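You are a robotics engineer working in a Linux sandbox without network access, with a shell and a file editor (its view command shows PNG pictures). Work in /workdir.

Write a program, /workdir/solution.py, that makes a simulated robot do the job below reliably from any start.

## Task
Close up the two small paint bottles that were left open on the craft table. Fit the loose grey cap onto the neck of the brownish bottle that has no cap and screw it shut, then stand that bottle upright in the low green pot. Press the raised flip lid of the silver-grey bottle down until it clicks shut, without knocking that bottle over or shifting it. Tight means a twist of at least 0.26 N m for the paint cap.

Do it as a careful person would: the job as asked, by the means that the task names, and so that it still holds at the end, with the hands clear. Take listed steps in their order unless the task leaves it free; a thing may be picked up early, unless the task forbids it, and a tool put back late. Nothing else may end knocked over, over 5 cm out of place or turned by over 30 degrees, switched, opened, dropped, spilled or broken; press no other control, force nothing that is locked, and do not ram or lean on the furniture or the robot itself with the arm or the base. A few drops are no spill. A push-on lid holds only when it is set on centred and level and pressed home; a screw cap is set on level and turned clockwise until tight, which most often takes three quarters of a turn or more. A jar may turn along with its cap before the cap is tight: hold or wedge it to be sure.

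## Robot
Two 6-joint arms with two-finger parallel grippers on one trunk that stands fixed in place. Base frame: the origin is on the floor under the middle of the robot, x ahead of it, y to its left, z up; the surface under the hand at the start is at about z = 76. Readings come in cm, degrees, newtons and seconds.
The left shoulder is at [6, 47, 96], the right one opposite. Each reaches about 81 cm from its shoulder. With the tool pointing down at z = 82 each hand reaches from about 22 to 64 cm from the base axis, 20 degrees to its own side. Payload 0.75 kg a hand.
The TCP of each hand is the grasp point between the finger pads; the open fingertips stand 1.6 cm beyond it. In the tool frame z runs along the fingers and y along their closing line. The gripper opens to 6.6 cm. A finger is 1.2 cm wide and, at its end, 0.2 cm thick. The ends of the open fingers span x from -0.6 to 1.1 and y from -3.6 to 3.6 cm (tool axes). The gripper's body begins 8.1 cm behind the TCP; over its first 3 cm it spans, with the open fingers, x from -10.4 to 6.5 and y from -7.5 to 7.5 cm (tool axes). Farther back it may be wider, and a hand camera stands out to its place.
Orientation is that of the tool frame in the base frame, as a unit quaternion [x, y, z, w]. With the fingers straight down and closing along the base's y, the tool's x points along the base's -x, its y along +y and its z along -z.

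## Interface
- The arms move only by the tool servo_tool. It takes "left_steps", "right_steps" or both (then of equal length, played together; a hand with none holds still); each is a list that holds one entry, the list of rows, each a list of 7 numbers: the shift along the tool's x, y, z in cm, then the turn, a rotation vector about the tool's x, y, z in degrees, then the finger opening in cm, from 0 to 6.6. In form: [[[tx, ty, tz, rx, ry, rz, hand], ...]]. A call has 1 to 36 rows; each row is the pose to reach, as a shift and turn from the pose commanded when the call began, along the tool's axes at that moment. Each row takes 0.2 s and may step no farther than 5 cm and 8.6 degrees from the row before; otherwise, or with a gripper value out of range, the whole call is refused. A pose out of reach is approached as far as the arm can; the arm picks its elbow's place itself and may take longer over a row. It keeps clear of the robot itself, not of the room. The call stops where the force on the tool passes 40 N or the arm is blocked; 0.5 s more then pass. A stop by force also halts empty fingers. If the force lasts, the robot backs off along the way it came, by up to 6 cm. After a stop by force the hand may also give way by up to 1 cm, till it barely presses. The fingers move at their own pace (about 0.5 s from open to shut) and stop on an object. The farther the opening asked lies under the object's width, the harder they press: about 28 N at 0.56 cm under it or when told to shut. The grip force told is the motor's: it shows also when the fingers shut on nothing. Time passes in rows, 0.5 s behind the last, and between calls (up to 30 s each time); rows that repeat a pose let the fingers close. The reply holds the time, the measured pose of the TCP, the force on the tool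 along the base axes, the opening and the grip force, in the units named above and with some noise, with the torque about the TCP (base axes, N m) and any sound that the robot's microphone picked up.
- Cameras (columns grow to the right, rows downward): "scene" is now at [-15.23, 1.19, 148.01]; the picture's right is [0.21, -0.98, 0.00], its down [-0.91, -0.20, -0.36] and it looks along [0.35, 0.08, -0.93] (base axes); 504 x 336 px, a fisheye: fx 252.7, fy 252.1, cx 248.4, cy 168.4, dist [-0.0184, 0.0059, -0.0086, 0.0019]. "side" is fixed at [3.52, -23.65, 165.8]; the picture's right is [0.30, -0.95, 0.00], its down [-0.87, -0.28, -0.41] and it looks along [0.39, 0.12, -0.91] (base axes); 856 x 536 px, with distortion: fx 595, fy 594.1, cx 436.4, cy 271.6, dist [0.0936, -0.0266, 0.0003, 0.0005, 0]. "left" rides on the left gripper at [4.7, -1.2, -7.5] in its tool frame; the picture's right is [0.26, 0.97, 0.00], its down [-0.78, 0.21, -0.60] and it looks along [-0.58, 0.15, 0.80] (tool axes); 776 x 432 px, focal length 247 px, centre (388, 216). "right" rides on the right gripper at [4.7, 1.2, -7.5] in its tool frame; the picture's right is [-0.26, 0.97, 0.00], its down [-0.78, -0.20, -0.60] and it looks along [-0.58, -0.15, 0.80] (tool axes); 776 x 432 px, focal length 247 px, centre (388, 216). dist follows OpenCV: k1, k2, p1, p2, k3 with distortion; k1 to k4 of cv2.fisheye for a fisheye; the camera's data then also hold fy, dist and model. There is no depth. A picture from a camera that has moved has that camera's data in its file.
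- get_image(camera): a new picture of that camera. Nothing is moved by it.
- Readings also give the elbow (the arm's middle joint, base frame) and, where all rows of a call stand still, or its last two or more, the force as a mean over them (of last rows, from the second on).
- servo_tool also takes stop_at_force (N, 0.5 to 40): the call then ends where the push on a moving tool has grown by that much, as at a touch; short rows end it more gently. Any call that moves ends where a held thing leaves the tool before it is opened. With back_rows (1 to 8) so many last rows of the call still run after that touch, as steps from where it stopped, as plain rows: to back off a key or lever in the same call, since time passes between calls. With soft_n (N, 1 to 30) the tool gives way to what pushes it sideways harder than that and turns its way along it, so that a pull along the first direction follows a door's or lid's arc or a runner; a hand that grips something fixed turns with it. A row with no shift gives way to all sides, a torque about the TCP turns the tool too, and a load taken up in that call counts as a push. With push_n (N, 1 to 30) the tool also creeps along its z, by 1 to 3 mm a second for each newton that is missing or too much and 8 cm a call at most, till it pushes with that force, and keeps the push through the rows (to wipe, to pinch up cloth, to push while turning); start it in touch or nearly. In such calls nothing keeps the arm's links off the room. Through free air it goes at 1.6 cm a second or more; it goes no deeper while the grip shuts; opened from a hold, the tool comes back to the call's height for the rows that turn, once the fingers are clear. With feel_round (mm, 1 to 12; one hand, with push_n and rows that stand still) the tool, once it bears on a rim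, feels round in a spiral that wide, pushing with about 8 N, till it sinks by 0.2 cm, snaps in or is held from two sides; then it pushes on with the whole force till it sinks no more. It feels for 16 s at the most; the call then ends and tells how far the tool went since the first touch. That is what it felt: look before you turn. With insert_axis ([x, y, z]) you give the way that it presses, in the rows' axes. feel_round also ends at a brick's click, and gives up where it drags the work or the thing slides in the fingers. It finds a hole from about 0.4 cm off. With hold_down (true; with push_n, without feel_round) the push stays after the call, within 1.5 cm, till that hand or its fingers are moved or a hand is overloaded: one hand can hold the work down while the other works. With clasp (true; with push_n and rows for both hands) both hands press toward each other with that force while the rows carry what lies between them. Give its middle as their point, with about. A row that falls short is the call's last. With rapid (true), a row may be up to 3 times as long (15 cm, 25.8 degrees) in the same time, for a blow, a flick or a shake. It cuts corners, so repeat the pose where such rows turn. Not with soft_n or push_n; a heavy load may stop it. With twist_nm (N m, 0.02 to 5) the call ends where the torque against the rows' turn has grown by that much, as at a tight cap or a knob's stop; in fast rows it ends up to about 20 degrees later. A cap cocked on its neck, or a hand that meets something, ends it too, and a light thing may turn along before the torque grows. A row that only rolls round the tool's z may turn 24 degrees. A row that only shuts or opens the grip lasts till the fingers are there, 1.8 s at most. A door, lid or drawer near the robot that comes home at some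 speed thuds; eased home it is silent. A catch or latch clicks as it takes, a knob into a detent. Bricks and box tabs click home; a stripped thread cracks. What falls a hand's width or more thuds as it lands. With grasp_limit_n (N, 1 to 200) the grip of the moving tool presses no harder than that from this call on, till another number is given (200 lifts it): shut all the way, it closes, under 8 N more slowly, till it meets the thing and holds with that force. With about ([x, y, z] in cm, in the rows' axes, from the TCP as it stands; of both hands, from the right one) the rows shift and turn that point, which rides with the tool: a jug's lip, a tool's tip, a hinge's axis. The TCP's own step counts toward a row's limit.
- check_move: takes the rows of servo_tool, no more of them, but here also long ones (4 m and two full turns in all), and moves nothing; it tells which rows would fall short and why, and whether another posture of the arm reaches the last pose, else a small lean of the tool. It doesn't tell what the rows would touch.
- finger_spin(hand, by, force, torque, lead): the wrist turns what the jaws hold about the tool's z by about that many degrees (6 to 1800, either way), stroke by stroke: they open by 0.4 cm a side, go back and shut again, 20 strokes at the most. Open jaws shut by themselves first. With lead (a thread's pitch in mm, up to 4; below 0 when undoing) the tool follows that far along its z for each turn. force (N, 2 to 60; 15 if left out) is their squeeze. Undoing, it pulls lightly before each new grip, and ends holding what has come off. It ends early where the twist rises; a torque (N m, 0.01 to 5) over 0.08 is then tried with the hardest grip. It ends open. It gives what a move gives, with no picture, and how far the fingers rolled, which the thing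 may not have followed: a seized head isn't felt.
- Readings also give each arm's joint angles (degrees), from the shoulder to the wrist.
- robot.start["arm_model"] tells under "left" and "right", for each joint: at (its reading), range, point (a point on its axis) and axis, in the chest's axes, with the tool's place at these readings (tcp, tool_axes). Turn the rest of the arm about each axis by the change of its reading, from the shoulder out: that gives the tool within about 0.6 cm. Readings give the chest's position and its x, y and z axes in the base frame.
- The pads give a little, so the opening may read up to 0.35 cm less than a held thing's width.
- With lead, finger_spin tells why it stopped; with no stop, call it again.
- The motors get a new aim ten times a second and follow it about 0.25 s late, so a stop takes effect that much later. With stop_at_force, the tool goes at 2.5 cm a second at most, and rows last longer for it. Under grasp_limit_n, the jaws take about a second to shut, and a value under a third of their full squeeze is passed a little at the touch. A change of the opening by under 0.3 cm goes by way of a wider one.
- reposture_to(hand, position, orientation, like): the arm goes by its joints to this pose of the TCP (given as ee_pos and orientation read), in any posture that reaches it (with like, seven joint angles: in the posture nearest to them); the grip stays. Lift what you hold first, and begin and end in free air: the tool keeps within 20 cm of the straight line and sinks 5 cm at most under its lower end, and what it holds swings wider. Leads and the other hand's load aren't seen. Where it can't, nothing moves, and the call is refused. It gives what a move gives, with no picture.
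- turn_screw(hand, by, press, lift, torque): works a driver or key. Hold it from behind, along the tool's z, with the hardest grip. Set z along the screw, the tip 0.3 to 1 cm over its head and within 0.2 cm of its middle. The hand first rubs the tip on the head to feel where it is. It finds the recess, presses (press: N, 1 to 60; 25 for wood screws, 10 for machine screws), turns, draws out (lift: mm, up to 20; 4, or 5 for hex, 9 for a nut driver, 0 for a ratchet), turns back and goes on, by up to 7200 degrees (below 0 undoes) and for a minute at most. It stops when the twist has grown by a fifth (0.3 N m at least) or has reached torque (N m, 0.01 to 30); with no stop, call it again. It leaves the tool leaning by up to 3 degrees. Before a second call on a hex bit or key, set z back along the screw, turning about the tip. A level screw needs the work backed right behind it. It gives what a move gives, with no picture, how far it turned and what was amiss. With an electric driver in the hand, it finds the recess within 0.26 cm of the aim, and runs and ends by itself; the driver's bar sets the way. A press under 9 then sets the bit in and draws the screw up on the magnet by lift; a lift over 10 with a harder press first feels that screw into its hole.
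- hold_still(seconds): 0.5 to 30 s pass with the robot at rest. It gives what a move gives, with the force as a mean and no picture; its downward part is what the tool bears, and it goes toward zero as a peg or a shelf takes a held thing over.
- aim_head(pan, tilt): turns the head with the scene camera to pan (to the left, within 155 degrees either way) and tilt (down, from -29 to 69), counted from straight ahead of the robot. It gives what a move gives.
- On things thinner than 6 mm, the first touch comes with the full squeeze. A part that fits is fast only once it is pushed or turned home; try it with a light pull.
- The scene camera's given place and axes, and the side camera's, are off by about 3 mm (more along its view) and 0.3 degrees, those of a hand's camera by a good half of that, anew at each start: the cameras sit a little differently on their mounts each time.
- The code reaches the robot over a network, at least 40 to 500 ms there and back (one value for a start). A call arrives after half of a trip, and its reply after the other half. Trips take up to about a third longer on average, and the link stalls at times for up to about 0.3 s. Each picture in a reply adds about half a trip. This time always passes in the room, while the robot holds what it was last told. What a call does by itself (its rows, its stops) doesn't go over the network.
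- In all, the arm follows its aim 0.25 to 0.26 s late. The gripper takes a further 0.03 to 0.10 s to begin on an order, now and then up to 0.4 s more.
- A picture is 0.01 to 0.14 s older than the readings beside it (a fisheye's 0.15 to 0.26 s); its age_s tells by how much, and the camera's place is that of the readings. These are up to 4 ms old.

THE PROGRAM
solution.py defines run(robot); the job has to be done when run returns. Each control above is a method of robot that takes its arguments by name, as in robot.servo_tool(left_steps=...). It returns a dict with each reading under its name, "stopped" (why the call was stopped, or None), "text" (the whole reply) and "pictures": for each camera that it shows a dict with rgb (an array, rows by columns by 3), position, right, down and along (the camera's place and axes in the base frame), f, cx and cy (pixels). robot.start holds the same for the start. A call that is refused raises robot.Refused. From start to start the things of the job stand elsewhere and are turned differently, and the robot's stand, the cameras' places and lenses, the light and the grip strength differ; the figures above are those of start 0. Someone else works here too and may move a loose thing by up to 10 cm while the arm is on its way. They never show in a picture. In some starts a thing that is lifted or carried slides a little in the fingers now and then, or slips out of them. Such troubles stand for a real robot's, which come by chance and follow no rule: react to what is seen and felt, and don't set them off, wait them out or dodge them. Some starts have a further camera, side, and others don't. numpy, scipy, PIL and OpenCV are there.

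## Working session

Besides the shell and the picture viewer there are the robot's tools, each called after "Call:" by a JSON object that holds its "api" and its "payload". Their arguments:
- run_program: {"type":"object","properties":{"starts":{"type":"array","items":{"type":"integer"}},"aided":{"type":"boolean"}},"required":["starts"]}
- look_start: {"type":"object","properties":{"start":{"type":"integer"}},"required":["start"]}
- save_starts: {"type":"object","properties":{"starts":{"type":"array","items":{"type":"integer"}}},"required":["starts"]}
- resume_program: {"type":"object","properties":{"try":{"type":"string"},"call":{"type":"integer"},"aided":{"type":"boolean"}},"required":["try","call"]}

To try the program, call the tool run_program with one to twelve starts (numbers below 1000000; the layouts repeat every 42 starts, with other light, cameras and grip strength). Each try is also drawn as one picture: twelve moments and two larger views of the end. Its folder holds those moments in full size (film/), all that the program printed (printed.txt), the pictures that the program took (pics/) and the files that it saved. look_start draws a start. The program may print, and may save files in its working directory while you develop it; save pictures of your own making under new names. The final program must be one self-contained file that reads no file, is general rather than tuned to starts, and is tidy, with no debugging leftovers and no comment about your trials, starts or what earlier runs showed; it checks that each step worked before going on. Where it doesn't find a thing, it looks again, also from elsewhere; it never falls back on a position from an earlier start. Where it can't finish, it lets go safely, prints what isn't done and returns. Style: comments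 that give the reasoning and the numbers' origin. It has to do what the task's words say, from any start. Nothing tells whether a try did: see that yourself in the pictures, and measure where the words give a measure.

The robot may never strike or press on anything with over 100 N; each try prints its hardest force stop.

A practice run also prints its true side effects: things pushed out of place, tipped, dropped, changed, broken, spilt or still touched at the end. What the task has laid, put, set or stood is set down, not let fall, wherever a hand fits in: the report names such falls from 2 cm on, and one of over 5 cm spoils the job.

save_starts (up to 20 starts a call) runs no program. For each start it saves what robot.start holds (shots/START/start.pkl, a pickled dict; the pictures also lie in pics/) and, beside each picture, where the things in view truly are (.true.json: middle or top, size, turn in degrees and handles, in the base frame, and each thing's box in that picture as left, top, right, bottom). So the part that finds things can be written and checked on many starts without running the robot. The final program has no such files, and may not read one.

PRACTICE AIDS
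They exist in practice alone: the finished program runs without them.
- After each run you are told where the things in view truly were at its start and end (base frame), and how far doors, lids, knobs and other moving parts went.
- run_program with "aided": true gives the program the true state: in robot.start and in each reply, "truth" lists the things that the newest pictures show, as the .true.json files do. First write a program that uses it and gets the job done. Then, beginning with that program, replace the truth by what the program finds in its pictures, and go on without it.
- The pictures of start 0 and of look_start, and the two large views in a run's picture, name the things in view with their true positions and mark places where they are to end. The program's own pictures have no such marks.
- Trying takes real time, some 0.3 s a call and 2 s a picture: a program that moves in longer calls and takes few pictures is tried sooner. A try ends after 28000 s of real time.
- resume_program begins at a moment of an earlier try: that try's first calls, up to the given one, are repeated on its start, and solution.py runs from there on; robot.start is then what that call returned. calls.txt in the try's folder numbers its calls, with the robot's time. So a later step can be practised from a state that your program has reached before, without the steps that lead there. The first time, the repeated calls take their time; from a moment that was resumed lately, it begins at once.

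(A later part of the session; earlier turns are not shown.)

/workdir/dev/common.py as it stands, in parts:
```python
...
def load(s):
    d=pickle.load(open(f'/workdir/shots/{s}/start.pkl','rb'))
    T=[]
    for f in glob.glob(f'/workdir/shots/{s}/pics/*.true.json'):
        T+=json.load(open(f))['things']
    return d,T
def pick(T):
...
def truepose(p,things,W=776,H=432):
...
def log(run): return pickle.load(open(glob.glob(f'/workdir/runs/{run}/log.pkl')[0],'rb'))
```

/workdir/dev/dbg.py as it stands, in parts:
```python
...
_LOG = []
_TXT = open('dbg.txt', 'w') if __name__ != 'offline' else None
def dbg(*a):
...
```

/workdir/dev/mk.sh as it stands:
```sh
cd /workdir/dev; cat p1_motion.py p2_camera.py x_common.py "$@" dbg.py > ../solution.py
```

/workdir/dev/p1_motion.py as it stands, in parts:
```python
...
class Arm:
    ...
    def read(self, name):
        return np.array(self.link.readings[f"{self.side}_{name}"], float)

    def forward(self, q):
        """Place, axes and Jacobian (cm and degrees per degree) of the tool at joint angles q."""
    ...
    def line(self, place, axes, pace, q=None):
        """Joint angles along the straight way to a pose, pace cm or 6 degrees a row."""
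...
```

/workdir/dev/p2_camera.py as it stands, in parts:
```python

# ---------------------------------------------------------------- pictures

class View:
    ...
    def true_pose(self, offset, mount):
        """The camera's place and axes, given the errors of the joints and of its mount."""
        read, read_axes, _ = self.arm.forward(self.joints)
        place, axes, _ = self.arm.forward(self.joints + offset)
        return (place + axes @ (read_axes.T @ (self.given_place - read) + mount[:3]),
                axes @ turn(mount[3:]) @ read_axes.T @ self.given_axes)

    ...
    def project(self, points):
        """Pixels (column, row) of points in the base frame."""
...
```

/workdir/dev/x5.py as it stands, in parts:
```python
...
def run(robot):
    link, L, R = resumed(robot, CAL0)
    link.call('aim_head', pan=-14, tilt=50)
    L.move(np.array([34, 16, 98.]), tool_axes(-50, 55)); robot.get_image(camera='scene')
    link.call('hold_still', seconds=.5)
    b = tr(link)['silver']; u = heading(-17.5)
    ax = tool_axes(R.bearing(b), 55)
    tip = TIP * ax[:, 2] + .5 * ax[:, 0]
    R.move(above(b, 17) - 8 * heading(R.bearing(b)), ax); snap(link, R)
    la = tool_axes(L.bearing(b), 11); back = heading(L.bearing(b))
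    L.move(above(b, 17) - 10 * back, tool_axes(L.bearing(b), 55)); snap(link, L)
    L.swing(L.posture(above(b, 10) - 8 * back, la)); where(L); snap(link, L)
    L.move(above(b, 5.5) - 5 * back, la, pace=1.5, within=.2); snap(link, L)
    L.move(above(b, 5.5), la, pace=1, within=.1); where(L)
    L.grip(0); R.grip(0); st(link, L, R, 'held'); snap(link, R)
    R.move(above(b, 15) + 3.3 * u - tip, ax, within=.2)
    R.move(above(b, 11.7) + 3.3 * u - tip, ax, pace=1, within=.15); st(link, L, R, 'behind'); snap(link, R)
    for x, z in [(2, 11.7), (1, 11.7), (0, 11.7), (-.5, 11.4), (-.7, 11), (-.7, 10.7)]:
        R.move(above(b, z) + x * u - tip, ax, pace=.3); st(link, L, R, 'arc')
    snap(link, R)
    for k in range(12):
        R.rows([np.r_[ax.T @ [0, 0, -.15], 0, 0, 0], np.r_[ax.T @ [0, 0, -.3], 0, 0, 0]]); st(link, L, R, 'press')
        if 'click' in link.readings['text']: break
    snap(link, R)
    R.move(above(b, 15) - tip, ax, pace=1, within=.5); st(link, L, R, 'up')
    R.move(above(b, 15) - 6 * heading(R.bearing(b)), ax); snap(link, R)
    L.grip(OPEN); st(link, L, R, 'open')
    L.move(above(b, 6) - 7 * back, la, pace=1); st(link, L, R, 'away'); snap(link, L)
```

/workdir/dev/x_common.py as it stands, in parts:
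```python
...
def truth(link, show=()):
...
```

View /tmp/m.png

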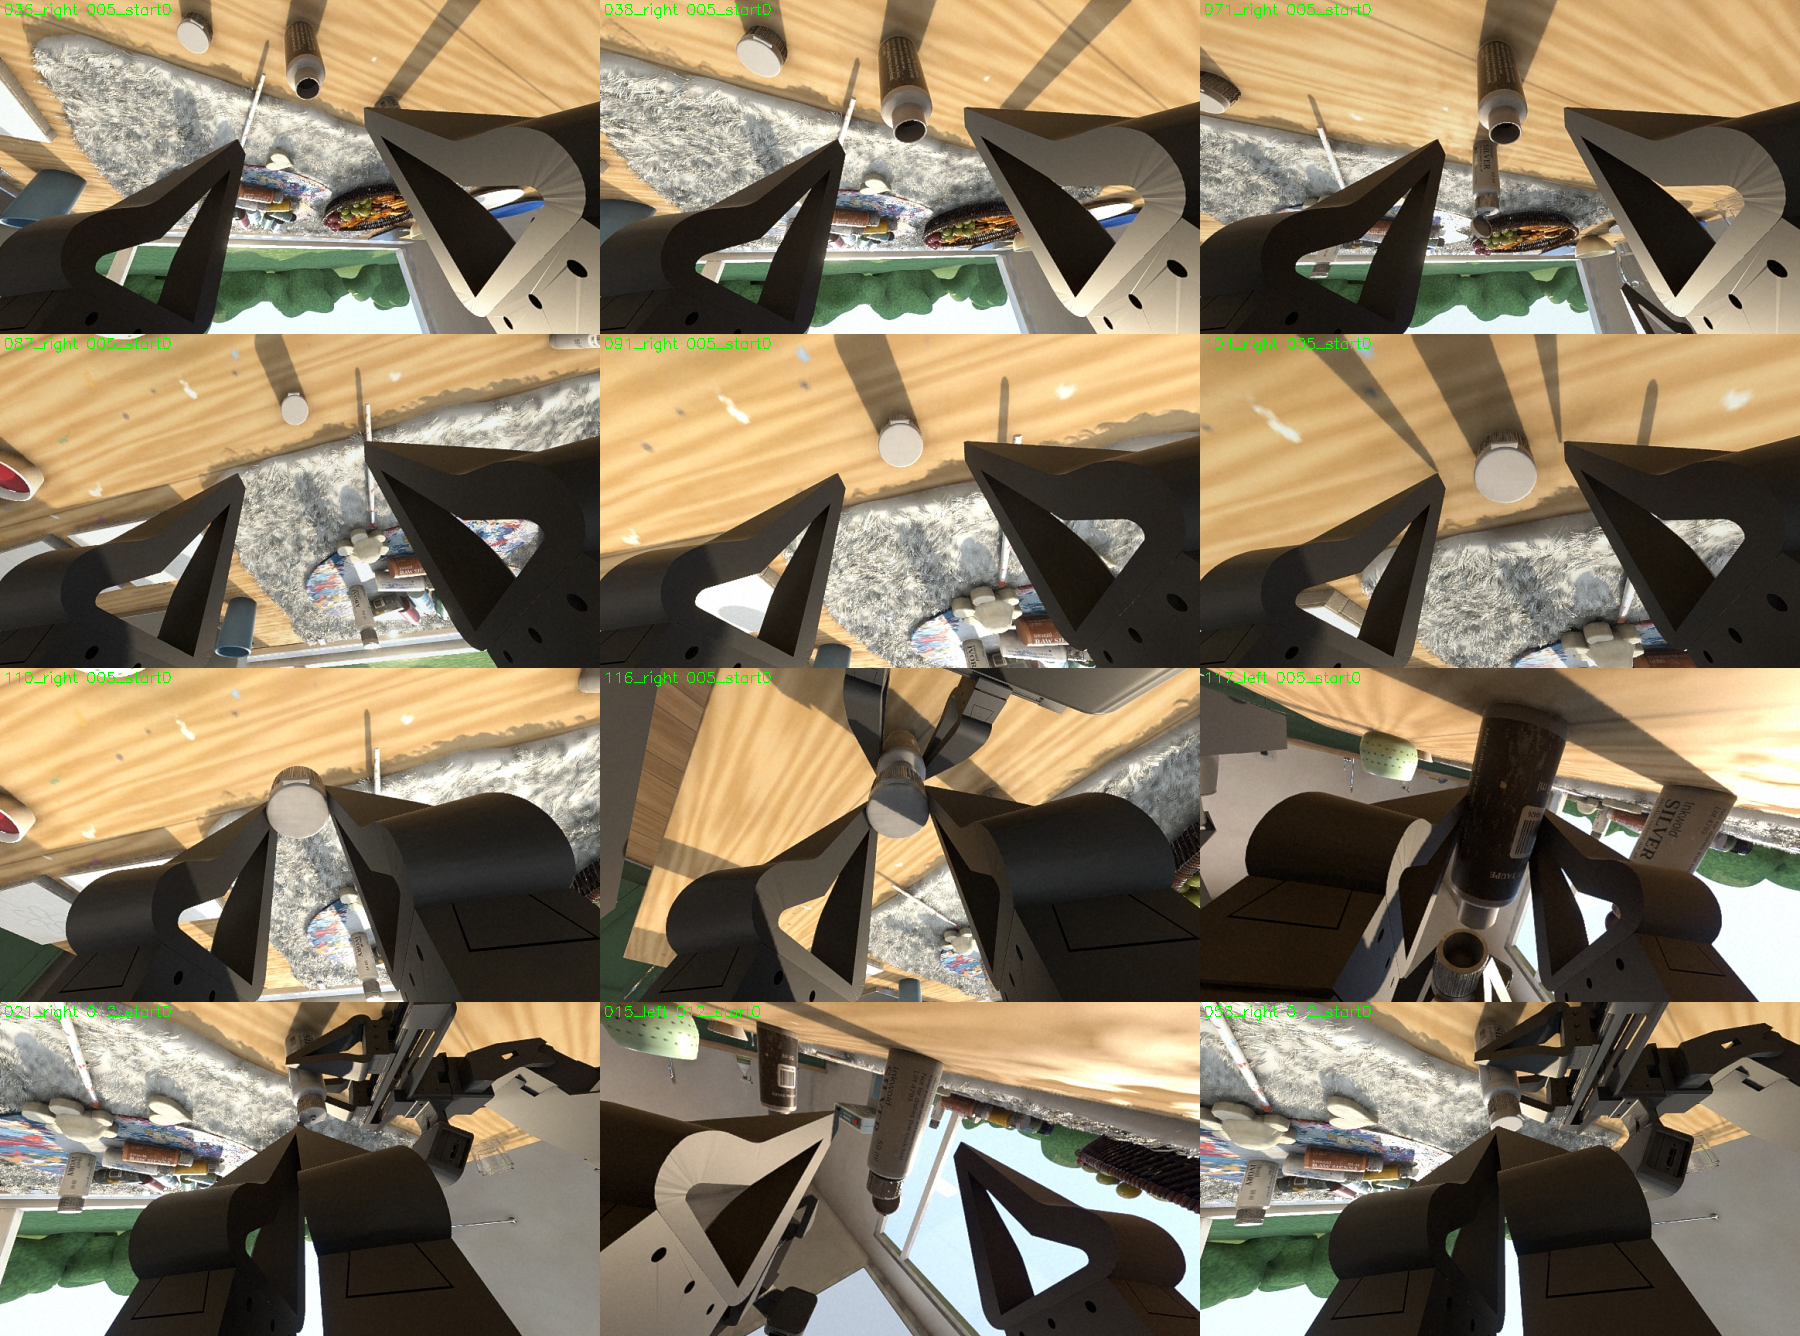

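```bash
cd /workdir && cat > dev/off.py <<'E'
import sys,os
os.environ['OMP_NUM_THREADS']='1'
sys.path.insert(0,'/workdir/dev')
from common import *
def lib(*files):
    g={'__name__':'offline'}
    exec(compile(''.join(open('/workdir/dev/'+f).read() for f in files),'lib','exec'),g)
    return g
class FakeRobot:
    def __init__(s,start): s.start=start
def replay(g,run):
    """views of a logged run with the calibration that the run noted"""
    Lg=log(run); link=g['Link'](FakeRobot(Lg[0][2])); arms={s:g['Arm'](link,s) for s in('left','right')}
    cal=[l[2] for l in Lg if l[0]=='note' and l[1]=='calib']
    if cal: arms['left'].offset,arms['left'].mount,arms['right'].offset,arms['right'].mount=map(np.array,cal[-1])
    V={};n=0;tag=''
    for name,kw,r in Lg[1:]:
        if name=='note':
            if kw=='tag': tag=r
            continue
        n+=1
        if name=='get_image':
            c=kw['camera']
            if c in arms: v=V[n]=g['View'](r['pictures'][c],arms[c]); v.truth=r.get('truth'); v.n=n; v.tag=tag
        elif 't' in r: link.readings=r
    return arms,V
E
cat > /tmp/a.py <<'E'
import sys; sys.path.insert(0,'/workdir/dev')
from off import *
g=lib('p1_motion.py','p2_camera.py')
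def elev(v,c,zr,w=3,res=.02):
    d=np.array(c)-v.place[:2]; d/=np.linalg.norm(d); t=np.array([d[1],-d[0]])
    S,Z=np.meshgrid(np.arange(-w,w,res),np.arange(zr[1],zr[0],-res))
    P=np.stack([c[0]+S*t[0],c[1]+S*t[1],76+Z],-1)
    im=g['sample'](v.rgb,v.project(P),cv2.INTER_CUBIC)
    im=(255*(im/255.)**.6).astype('uint8')
    for z in range(int(zr[0])+1,int(zr[1])+1):
        y=int((zr[1]-z)/res); cv2.line(im,(0,y),(20,y),(0,255,0)); cv2.putText(im,str(z),(22,y+4),0,.4,(0,255,0))
    for s in range(-int(w)+1,int(w)):
        x=int((s+w)/res); im[::10,x]=(0,255,0)
    return im
A,V=replay(g,'005_start0'); A2,V2=replay(g,'012_start0')
ims=[elev(V[80],(35,-4),(-1,14)),elev(V[82],(35,-4),(-1,14)),elev(V[38],(43.7,-17),(-1,14)),elev(V2[11],(47,-1),(-1,14)),elev(V2[15],(47,-1),(-1,14)),elev(V2[61],(47.3,-1),(-1,14))]
for v in V[80],V[82],V[38],V2[11],V2[15],V2[61]: print(v.place)
cv2.imwrite('/tmp/m.png',np.hstack(ims)[...,::-1])
d,T=load(0)
for k,t in pick(T).items(): print(k,{a:b for a,b in t.items() if a!='box'})
E
python /tmp/a.py
```

```text
Traceback (most recent call last):
  File "/tmp/a.py", line 16, in <module>
    ims=[elev(V[80],(35,-4),(-1,14)),elev(V[82],(35,-4),(-1,14)),elev(V[38],(43.7,-17),(-1,14)),elev(V2[11],(47,-1),(-1,14)),elev(V2[15],(47,-1),(-1,14)),elev(V2[61],(47.3,-1),(-1,14))]
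                                          ~^^^^
KeyError: 82
```

View /tmp/m.png

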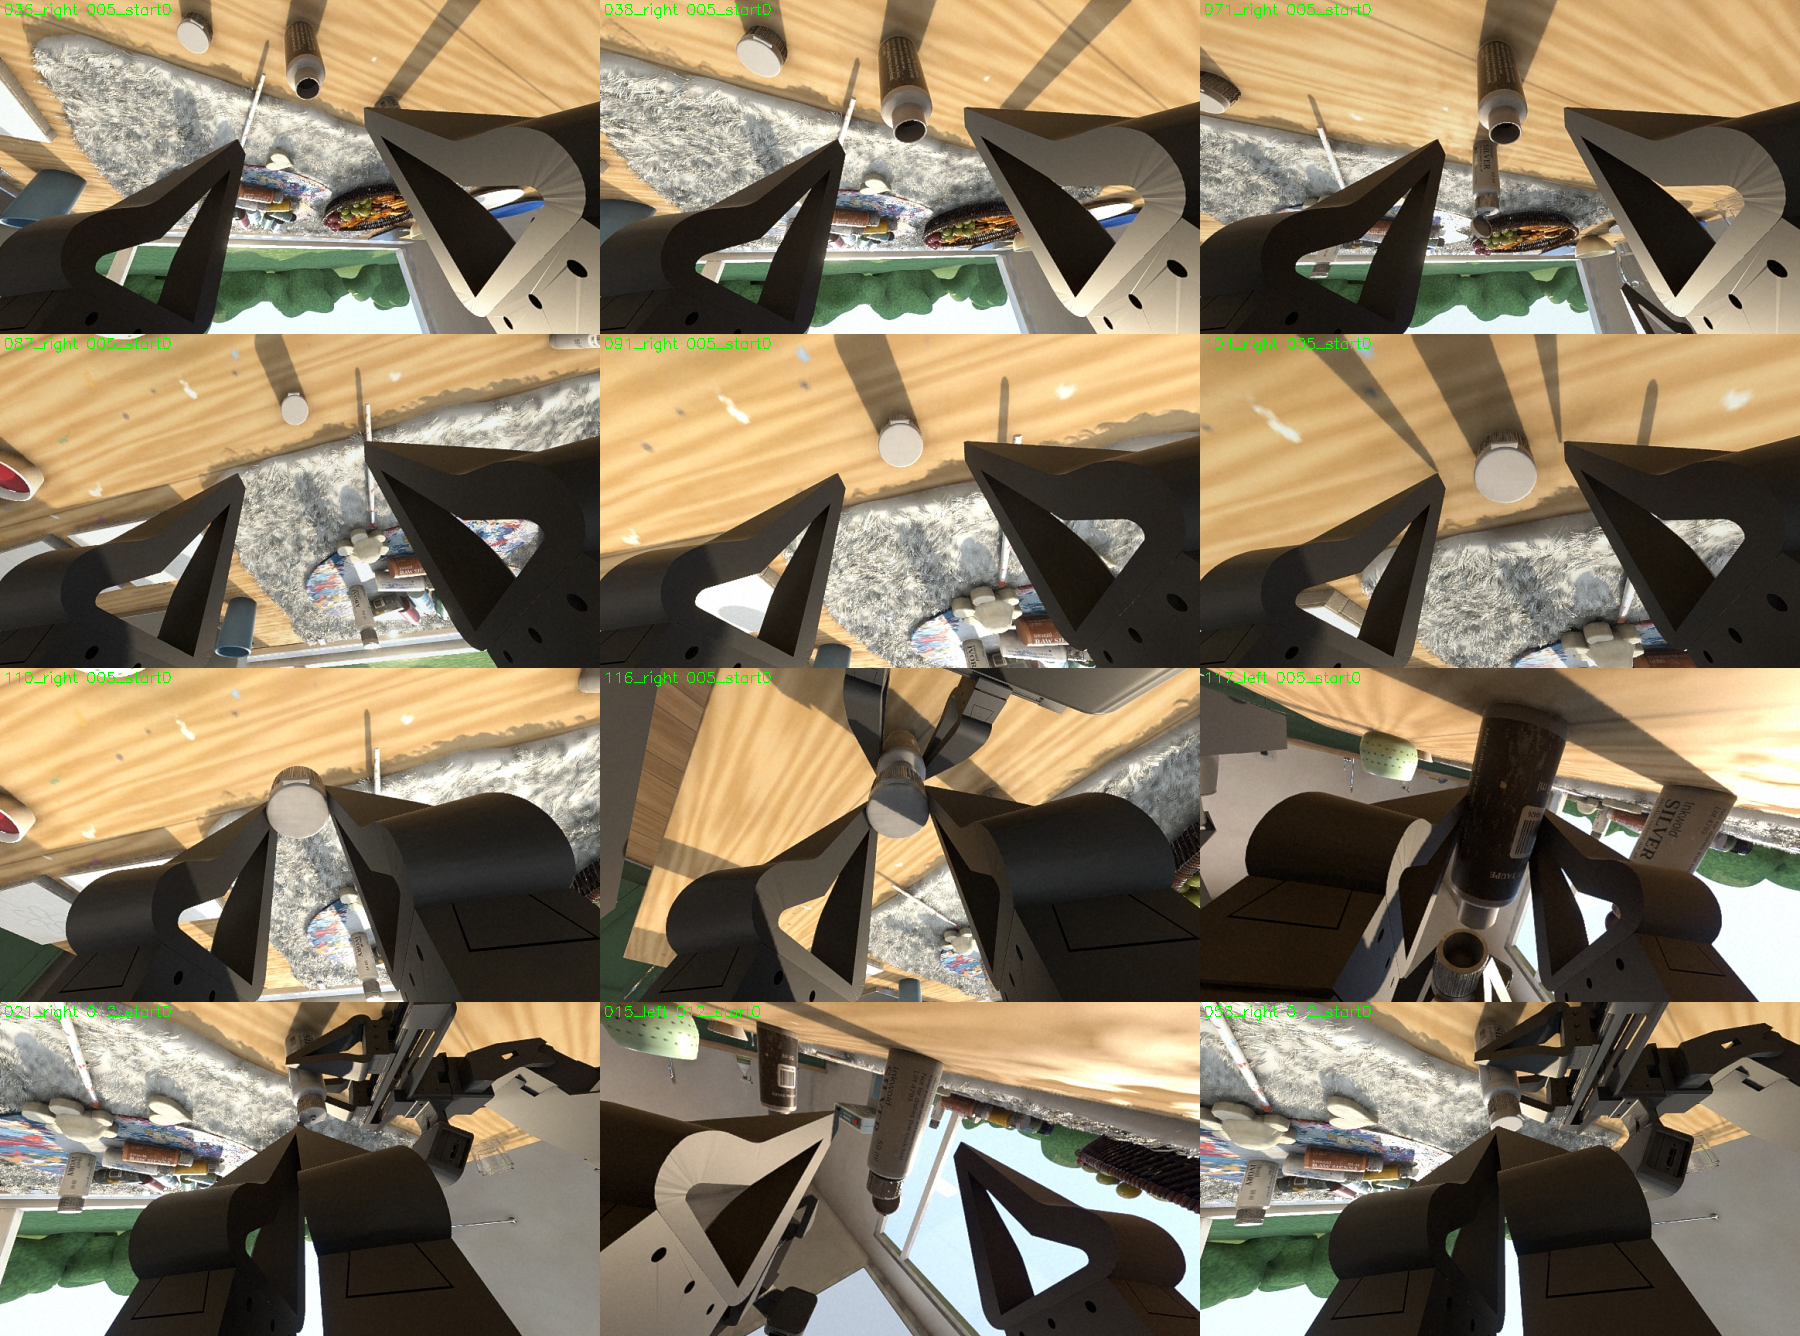

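```bash
cd /workdir && cat > /tmp/b.py <<'E'
import sys; sys.path.insert(0,'/workdir/dev')
from off import *
g=lib('p1_motion.py','p2_camera.py')
for r in ('005_start0','012_start0'):
    A,V=replay(g,r)
    print(r,[(n,v.arm.side[0],list(v.place.round().astype(int).tolist())) for n,v in V.items()])
d,T=load(0)
for k,t in pick(T).items(): print(k,{a:b for a,b in t.items() if a!='box'})
E
python /tmp/b.py
```

```text
005_start0 [(4, 'r', [26, -41, 111]), (6, 'r', [38, -29, 108]), (8, 'r', [36, -25, 103]), (10, 'r', [45, -27, 104]), (12, 'r', [32, -15, 110]), (14, 'r', [35, -9, 101]), (16, 'r', [31, -29, 108]), (18, 'l', [31, 17, 108]), (20, 'l', [43, 20, 105]), (22, 'l', [31, 6, 104]), (24, 'l', [32, 6, 98]), (26, 'l', [36, 21, 99]), (28, 'r', [31, -29, 108]), (30, 'r', [35, -22, 100]), (32, 'r', [36, -22, 94]), (34, 'r', [36, -22, 94]), (36, 'r', [37, -20, 88]), (38, 'r', [37, -20, 88]), (41, 'r', [37, -20, 88]), (48, 'r', [29, -7, 89]), (58, 'r', [29, -7, 88]), (62, 'r', [27, -9, 94]), (64, 'r', [42, -26, 99]), (67, 'l', [26, 9, 83]), (70, 'l', [27, 7, 79]), (72, 'l', [30, 3, 79]), (74, 'l', [30, 2, 79]), (76, 'r', [42, -26, 99]), (80, 'r', [42, -26, 90]), (91, 'r', [42, -26, 86]), (94, 'r', [42, -26, 86]), (97, 'r', [42, -26, 97]), (103, 'r', [32, -1, 97]), (104, 'l', [30, 2, 79]), (109, 'r', [32, -1, 96]), (110, 'l', [30, 2, 79])]
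012_start0 [(6, 'r', [35, -13, 97]), (8, 'l', [34, 12, 96]), (10, 'l', [36, 11, 83]), (13, 'l', [37, 9, 78]), (18, 'r', [35, -12, 97]), (25, 'r', [43, -8, 93]), (32, 'r', [39, -6, 92]), (45, 'r', [40, -6, 91]), (49, 'r', [36, -11, 95]), (52, 'l', [36, 10, 79])]
brown {'name': 'stone taupe paint bottle', 'centre': [43.7, -17.0, 80.7], 'size': [3.4, 3.4, 9.4], 'yaw': -36.0, 'tilt': 0, 'foot_top_z': [76.0, 85.4]}
potin {'name': 'water pot', 'top': [34.3, -37.6, 76.4], 'size': [4.6, 4.6], 'yaw': -153.0}
lid {'name': 'silver bottle flip lid', 'centre': [48.2, -1.4, 87.2], 'handles': [[47.8, -1.3, 88.6]], 'moves': 'turns', 'axis': [0.3, 0.95, 0.0], 'pivot': [48.4, -1.5, 85.7], 'now': 70.0, 'shut_open': [0.0, 150.0]}
scap {'name': 'paint cap', 'centre': [47.0, -1.0, 84.9], 'size': [2.8, 2.8, 1.6], 'yaw': 180.0, 'tilt': 0, 'foot_top_z': [84.0, 85.7]}
silver {'name': 'silver paint bottle', 'centre': [47.0, -1.0, 80.7], 'size': [3.4, 3.4, 9.4], 'yaw': 180.0, 'tilt': 0, 'foot_top_z': [76.0, 85.4]}
pot {'name': 'water pot', 'centre': [34.3, -37.6, 79.2], 'size': [8.5, 8.2, 6.4], 'yaw': -153.0, 'tilt': 0, 'foot_top_z': [76.0, 82.4]}
caplid {'name': 'stone taupe bottle flip lid', 'centre': [47.0, -27.0, 78.0], 'handles': [[45.5, -26.7, 78.1]], 'moves': 'turns', 'axis': [0.19, 0.98, 0.0], 'pivot': [48.4, -27.3, 77.7], 'now': -0.0, 'shut_open': [0.0, 150.0]}
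cap {'name': 'paint cap', 'centre': [47.0, -27.0, 76.8], 'size': [2.8, 2.8, 1.6], 'yaw': 180.0, 'tilt': 0, 'foot_top_z': [76.0, 77.6]}
```

```bash
cd /workdir && sed -i 's/^ims=.*/ims=[elev(V[67],(35,-4),(-1,14)),elev(V[70],(35,-4),(-1,14)),elev(V[32],(43.7,-17),(-1,14)),elev(V2[10],(47,-1),(-1,14)),elev(V2[13],(47,-1),(-1,14)),elev(V2[52],(47.3,-1),(-1,14))]/; /^for v in/d; /^d,T/d; /^for k,t/d' /tmp/a.py && python /tmp/a.py
```

```text
(no output)
```

View /tmp/m.png

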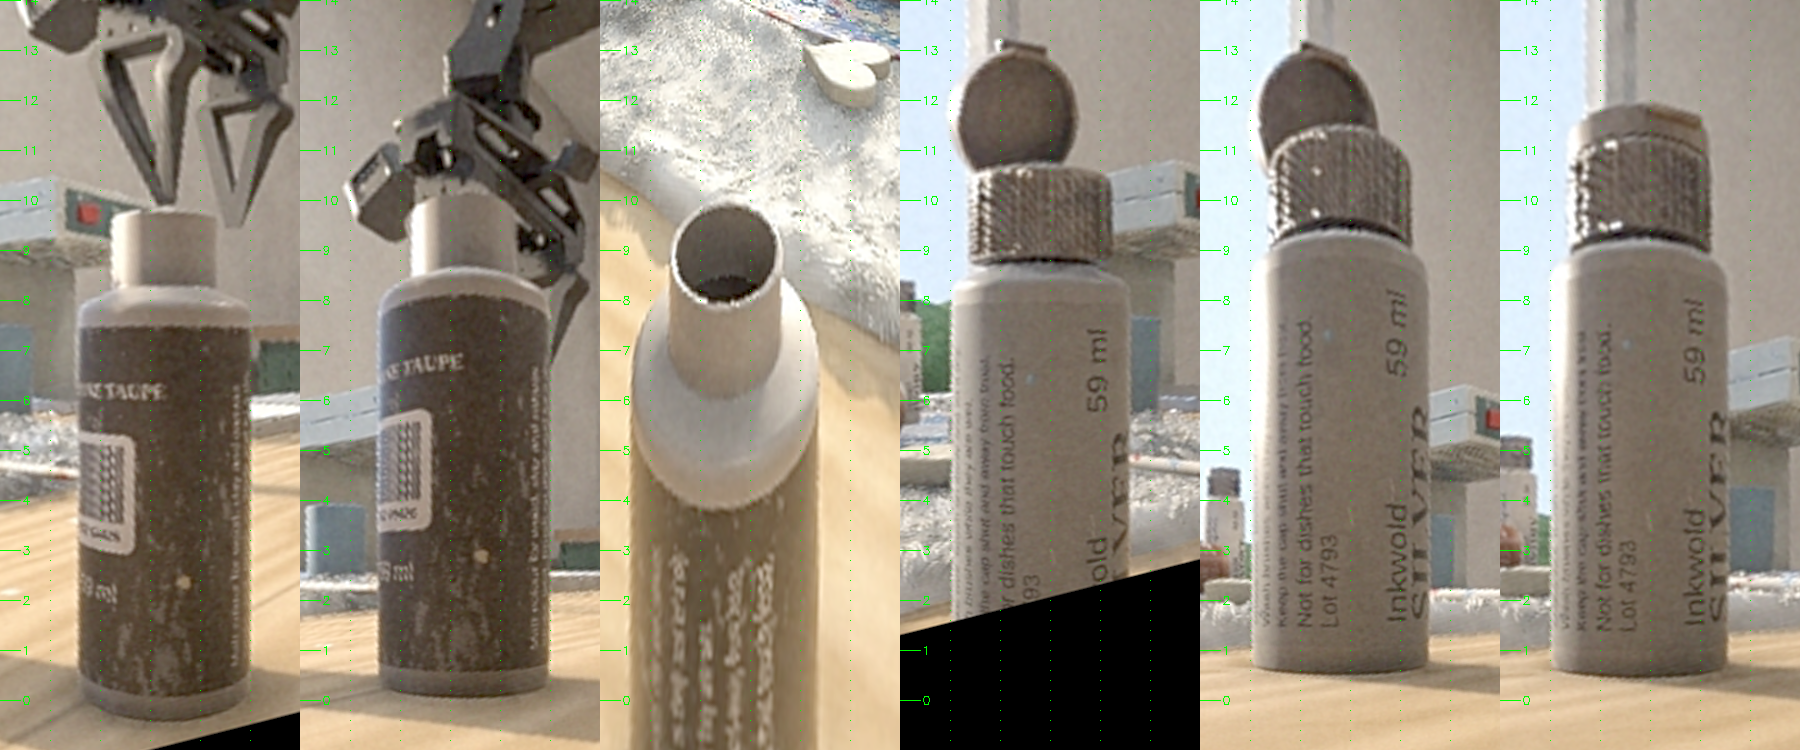

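```bash
cd /workdir && cat > /tmp/c.py <<'E'
import sys; sys.path.insert(0,'/workdir/dev')
from off import *
g=lib('p1_motion.py','p2_camera.py')
D={'left':[],'right':[]}
for r in ('005_start0','012_start0'):
    A,V=replay(g,r)
    print(r,[ (a.offset,a.mount) for a in A.values()])
    for n,v in V.items():
        x,m,k=truepose(v.picture,v.truth)
        if k<25: continue
        c=v.given_place+x[3:];R=Rot.from_rotvec(x[:3]).as_matrix()@v.given_axes
        D[v.arm.side].append((v,c,R,r,m,k))
for s,L in D.items():
    def res(x):
        o=[]
        for v,c,R,*_ in L:
            p,a=v.true_pose(x[:6],x[6:]);o+=list(p-c)+list(g['rotvec'](a@R.T)*.5)
        return np.r_[o,x[6:]*.2]
    f=least_squares(res,np.zeros(12),loss='soft_l1',f_scale=.1);print(s,f.x)
    for (v,c,R,r,m,k),e in zip(L,f.fun.reshape(-1,6)):
        if s=='left' or v.n<35: print(r[:3],v.n,k,round(m,1),'cal err',v.place-c,g['rotvec'](v.axes@R.T),'fit res',e)
E
python /tmp/c.py
```

```text
005_start0 [(array([ 1.52, -0.99,  0.66, -2.36, -0.31,  2.71]), array([ 0.15, -0.06, -0.07,  0.12, -0.01, -0.02])), (array([-1.5 , -0.24,  0.37,  3.92,  1.54, -0.15]), array([-0.01, -0.03, -0.13,  0.02, -0.  ,  0.  ]))]
012_start0 [(array([ 1.4 , -1.12,  0.71, -2.16, -0.37,  2.66]), array([ 0.08,  0.  , -0.24,  0.  ,  0.  ,  0.  ])), (array([-1.55,  0.01, -0.37,  3.94,  2.12, -0.4 ]), array([-0.04, -0.02, -0.24,  0.  ,  0.  ,  0.  ]))]
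left [0. 0. 0. 0. 0. 0. 0. 0. 0. 0. 0. 0.]
right [0. 0. 0. 0. 0. 0. 0. 0. 0. 0. 0. 0.]
```

```bash
cd /workdir && python - <<'E'
import sys; sys.path.insert(0,'/workdir/dev')
from off import *
g=lib('p1_motion.py','p2_camera.py')
A,V=replay(g,'012_start0')
print(V[10].truth[:2])
j=json.load(open('runs/012_start0/pics/011_left.json'));print(j.keys())
print(glob.glob('runs/003*/pics/*')[:8])
E
sed -n 1,200p dev/ba1.py | tail -30
```

```text
[{'name': 'stone taupe paint bottle', 'centre': [43.7, -17.0, 80.7], 'size': [3.4, 3.4, 9.4], 'yaw': -36.0, 'tilt': 0, 'foot_top_z': [76.0, 85.4]}, {'name': 'water pot', 'top': [34.3, -37.6, 76.4], 'size': [4.6, 4.6], 'yaw': -153.0}]
dict_keys(['position', 'right', 'down', 'along', 'f', 'cx', 'cy', 'age_s'])
['runs/003_start0/pics/005_right.png', 'runs/003_start0/pics/012_right.png', 'runs/003_start0/pics/000_scene.png', 'runs/003_start0/pics/010_right.json', 'runs/003_start0/pics/000_left.json', 'runs/003_start0/pics/000_left.png', 'runs/003_start0/pics/002_scene.png', 'runs/003_start0/pics/022_right.png']
def tri(xa,xb):
    a=Rot.from_rotvec(xa[:,3:]).apply(M[:,2:5]);b=Rot.from_rotvec(xb[:,3:]).apply(M[:,5:8]);ca=C[I]+xa[:,:3];cb=C[Jx]+xb[:,:3]
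    a=a/a[:,2:];b=b/b[:,2:]
    pa=ca+a*(76.8-ca[:,2:]);pb=cb+b*(76.8-cb[:,2:])
    sg=np.hypot(np.linalg.norm(pa-ca,axis=1),np.linalg.norm(pb-cb,axis=1))[:,None]*.3/247
    e=(pa-pb)[:,:2]/sg;g=(a-b)[:,:2]/sg
    h=-(e*g).sum(1)/((g*g).sum(1)+1/4**2)
    return np.c_[e+g*h[:,None],h/4],h,pa+a*h[:,None],np.linalg.norm(g,axis=1)
nv=len(V);A=np.zeros((nv*6,24+nv*6));sig=[]
for k,v in enumerate(V):
    Jm=v['J'].copy();Jm[:3]+=np.cross(Jm[3:].T,C[k]-v['tcp']).T;Jm*=np.pi/180
    o=12*(v['h']=='left');A[6*k:6*k+6,o:o+6]=Jm;A[6*k:6*k+6,o+6:o+12]=np.kron(np.eye(2),v['Rt']);A[6*k:6*k+6,24+6*k:30+6*k]=Jm
sig=np.array(([2.5]*6+[.2]*3+[.003]*3)*2+[.1,.1,.1,.2,.2,.2]*nv)
th=np.zeros(len(sig))
for it in range(15):
    x=(A@th).reshape(-1,6);r=tri(x[I],x[Jx])[0];w=.3/np.sqrt(1+(r*r).sum(1)/max(1.5,40*.6**it)**2)
    if it%4==0: D=np.stack([(tri(x[I]+d[:6],x[Jx]+d[6:])[0]-r)/1e-5 for d in np.eye(12)*1e-5],-1)
    cols=np.c_[I[:,None]*6+np.arange(6),Jx[:,None]*6+np.arange(6)]
    S=sp.csr_matrix(((D*w[:,None,None]).ravel(),np.repeat(cols,3,0).ravel(),np.arange(3*n+1)*12),(3*n,nv*6))
    Hs=A.T@(S.T@S).toarray()@A+np.diag(sig**-2.)
    th-=np.linalg.solve(Hs,A.T@(S.T@(r*w[:,None]).ravel())+th/sig**2)
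x=(A@th).reshape(-1,6);e,h,P,g=tri(x[I],x[Jx]);print('res',np.median(abs(e[:,:2])),n,time.time()-t0)
ok=(g>10)&(np.abs(e).max(1)<1);print(np.histogram(h[ok]+.8,np.arange(-.55,1.7,.1))[0])
w=ok&(h<-.5)&(h>-1.2);print('wood plane',np.linalg.lstsq(np.c_[P[w,:2]-[40,-15],np.ones(w.sum())],P[w,2],rcond=None)[0]*[57,57,1])
print(th[:12],th[12:24]);print(np.sqrt(np.diag(np.linalg.inv(Hs)))[:24])
f=lambda a,n=1:' '.join(f'{x:.{n}f}' for x in a)
d=th[24:].reshape(-1,6)
for k,v in enumerate(V):
    if len(sys.argv)>2 or abs(d[k]).max()>.3: print(k,v['h'][0],f(v['q'],0),'|',f(d[k],2))
print(np.median(abs(d),0))
```

```bash
cd /workdir && cat > /tmp/d.py <<'E'
import sys; sys.path.insert(0,'/workdir/dev')
from off import *
g=lib('p1_motion.py','p2_camera.py')
A,V=replay(g,'005_start0'); A2,V2=replay(g,'012_start0')
# z, x range, thickness
S=[(1.7,-.55,.6,.35),(-3.0,-1.5,1.5,2.7),(-3.6,-1.9,2.0,3.9),(-5.0,-2.4,2.4,4.6),(-8.5,-2.4,2.4,4.6)]
ims=[]
for v in V[91],V[97],V2[49],V[104],V2[13],V[41]:
    p,a,_=v.arm.forward(v.joints+v.arm.offset); im=(255*(v.rgb/255.)**.6).astype('uint8')
    for s in(-1,1):
        Q=[[(x,s*(v.gap/2+y),z) for x in(x0,x1) for y in(-.05,t)] for z,x0,x1,t in S]
        for q0,q1 in zip(Q,Q[1:]):
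            u=v.project(p+np.array(q0+q1)@a.T)
            cv2.polylines(im,[cv2.convexHull(u.astype('int32'))],True,(0,255,0))
    ims.append(im);print(v.gap)
cv2.imwrite('/tmp/m.png',np.vstack([np.hstack(ims[i:i+2]) for i in(0,2,4)])[...,::-1])
E
python /tmp/d.py
```

```text
6.59
2.6
0.0
3.04
6.59
3.3
```

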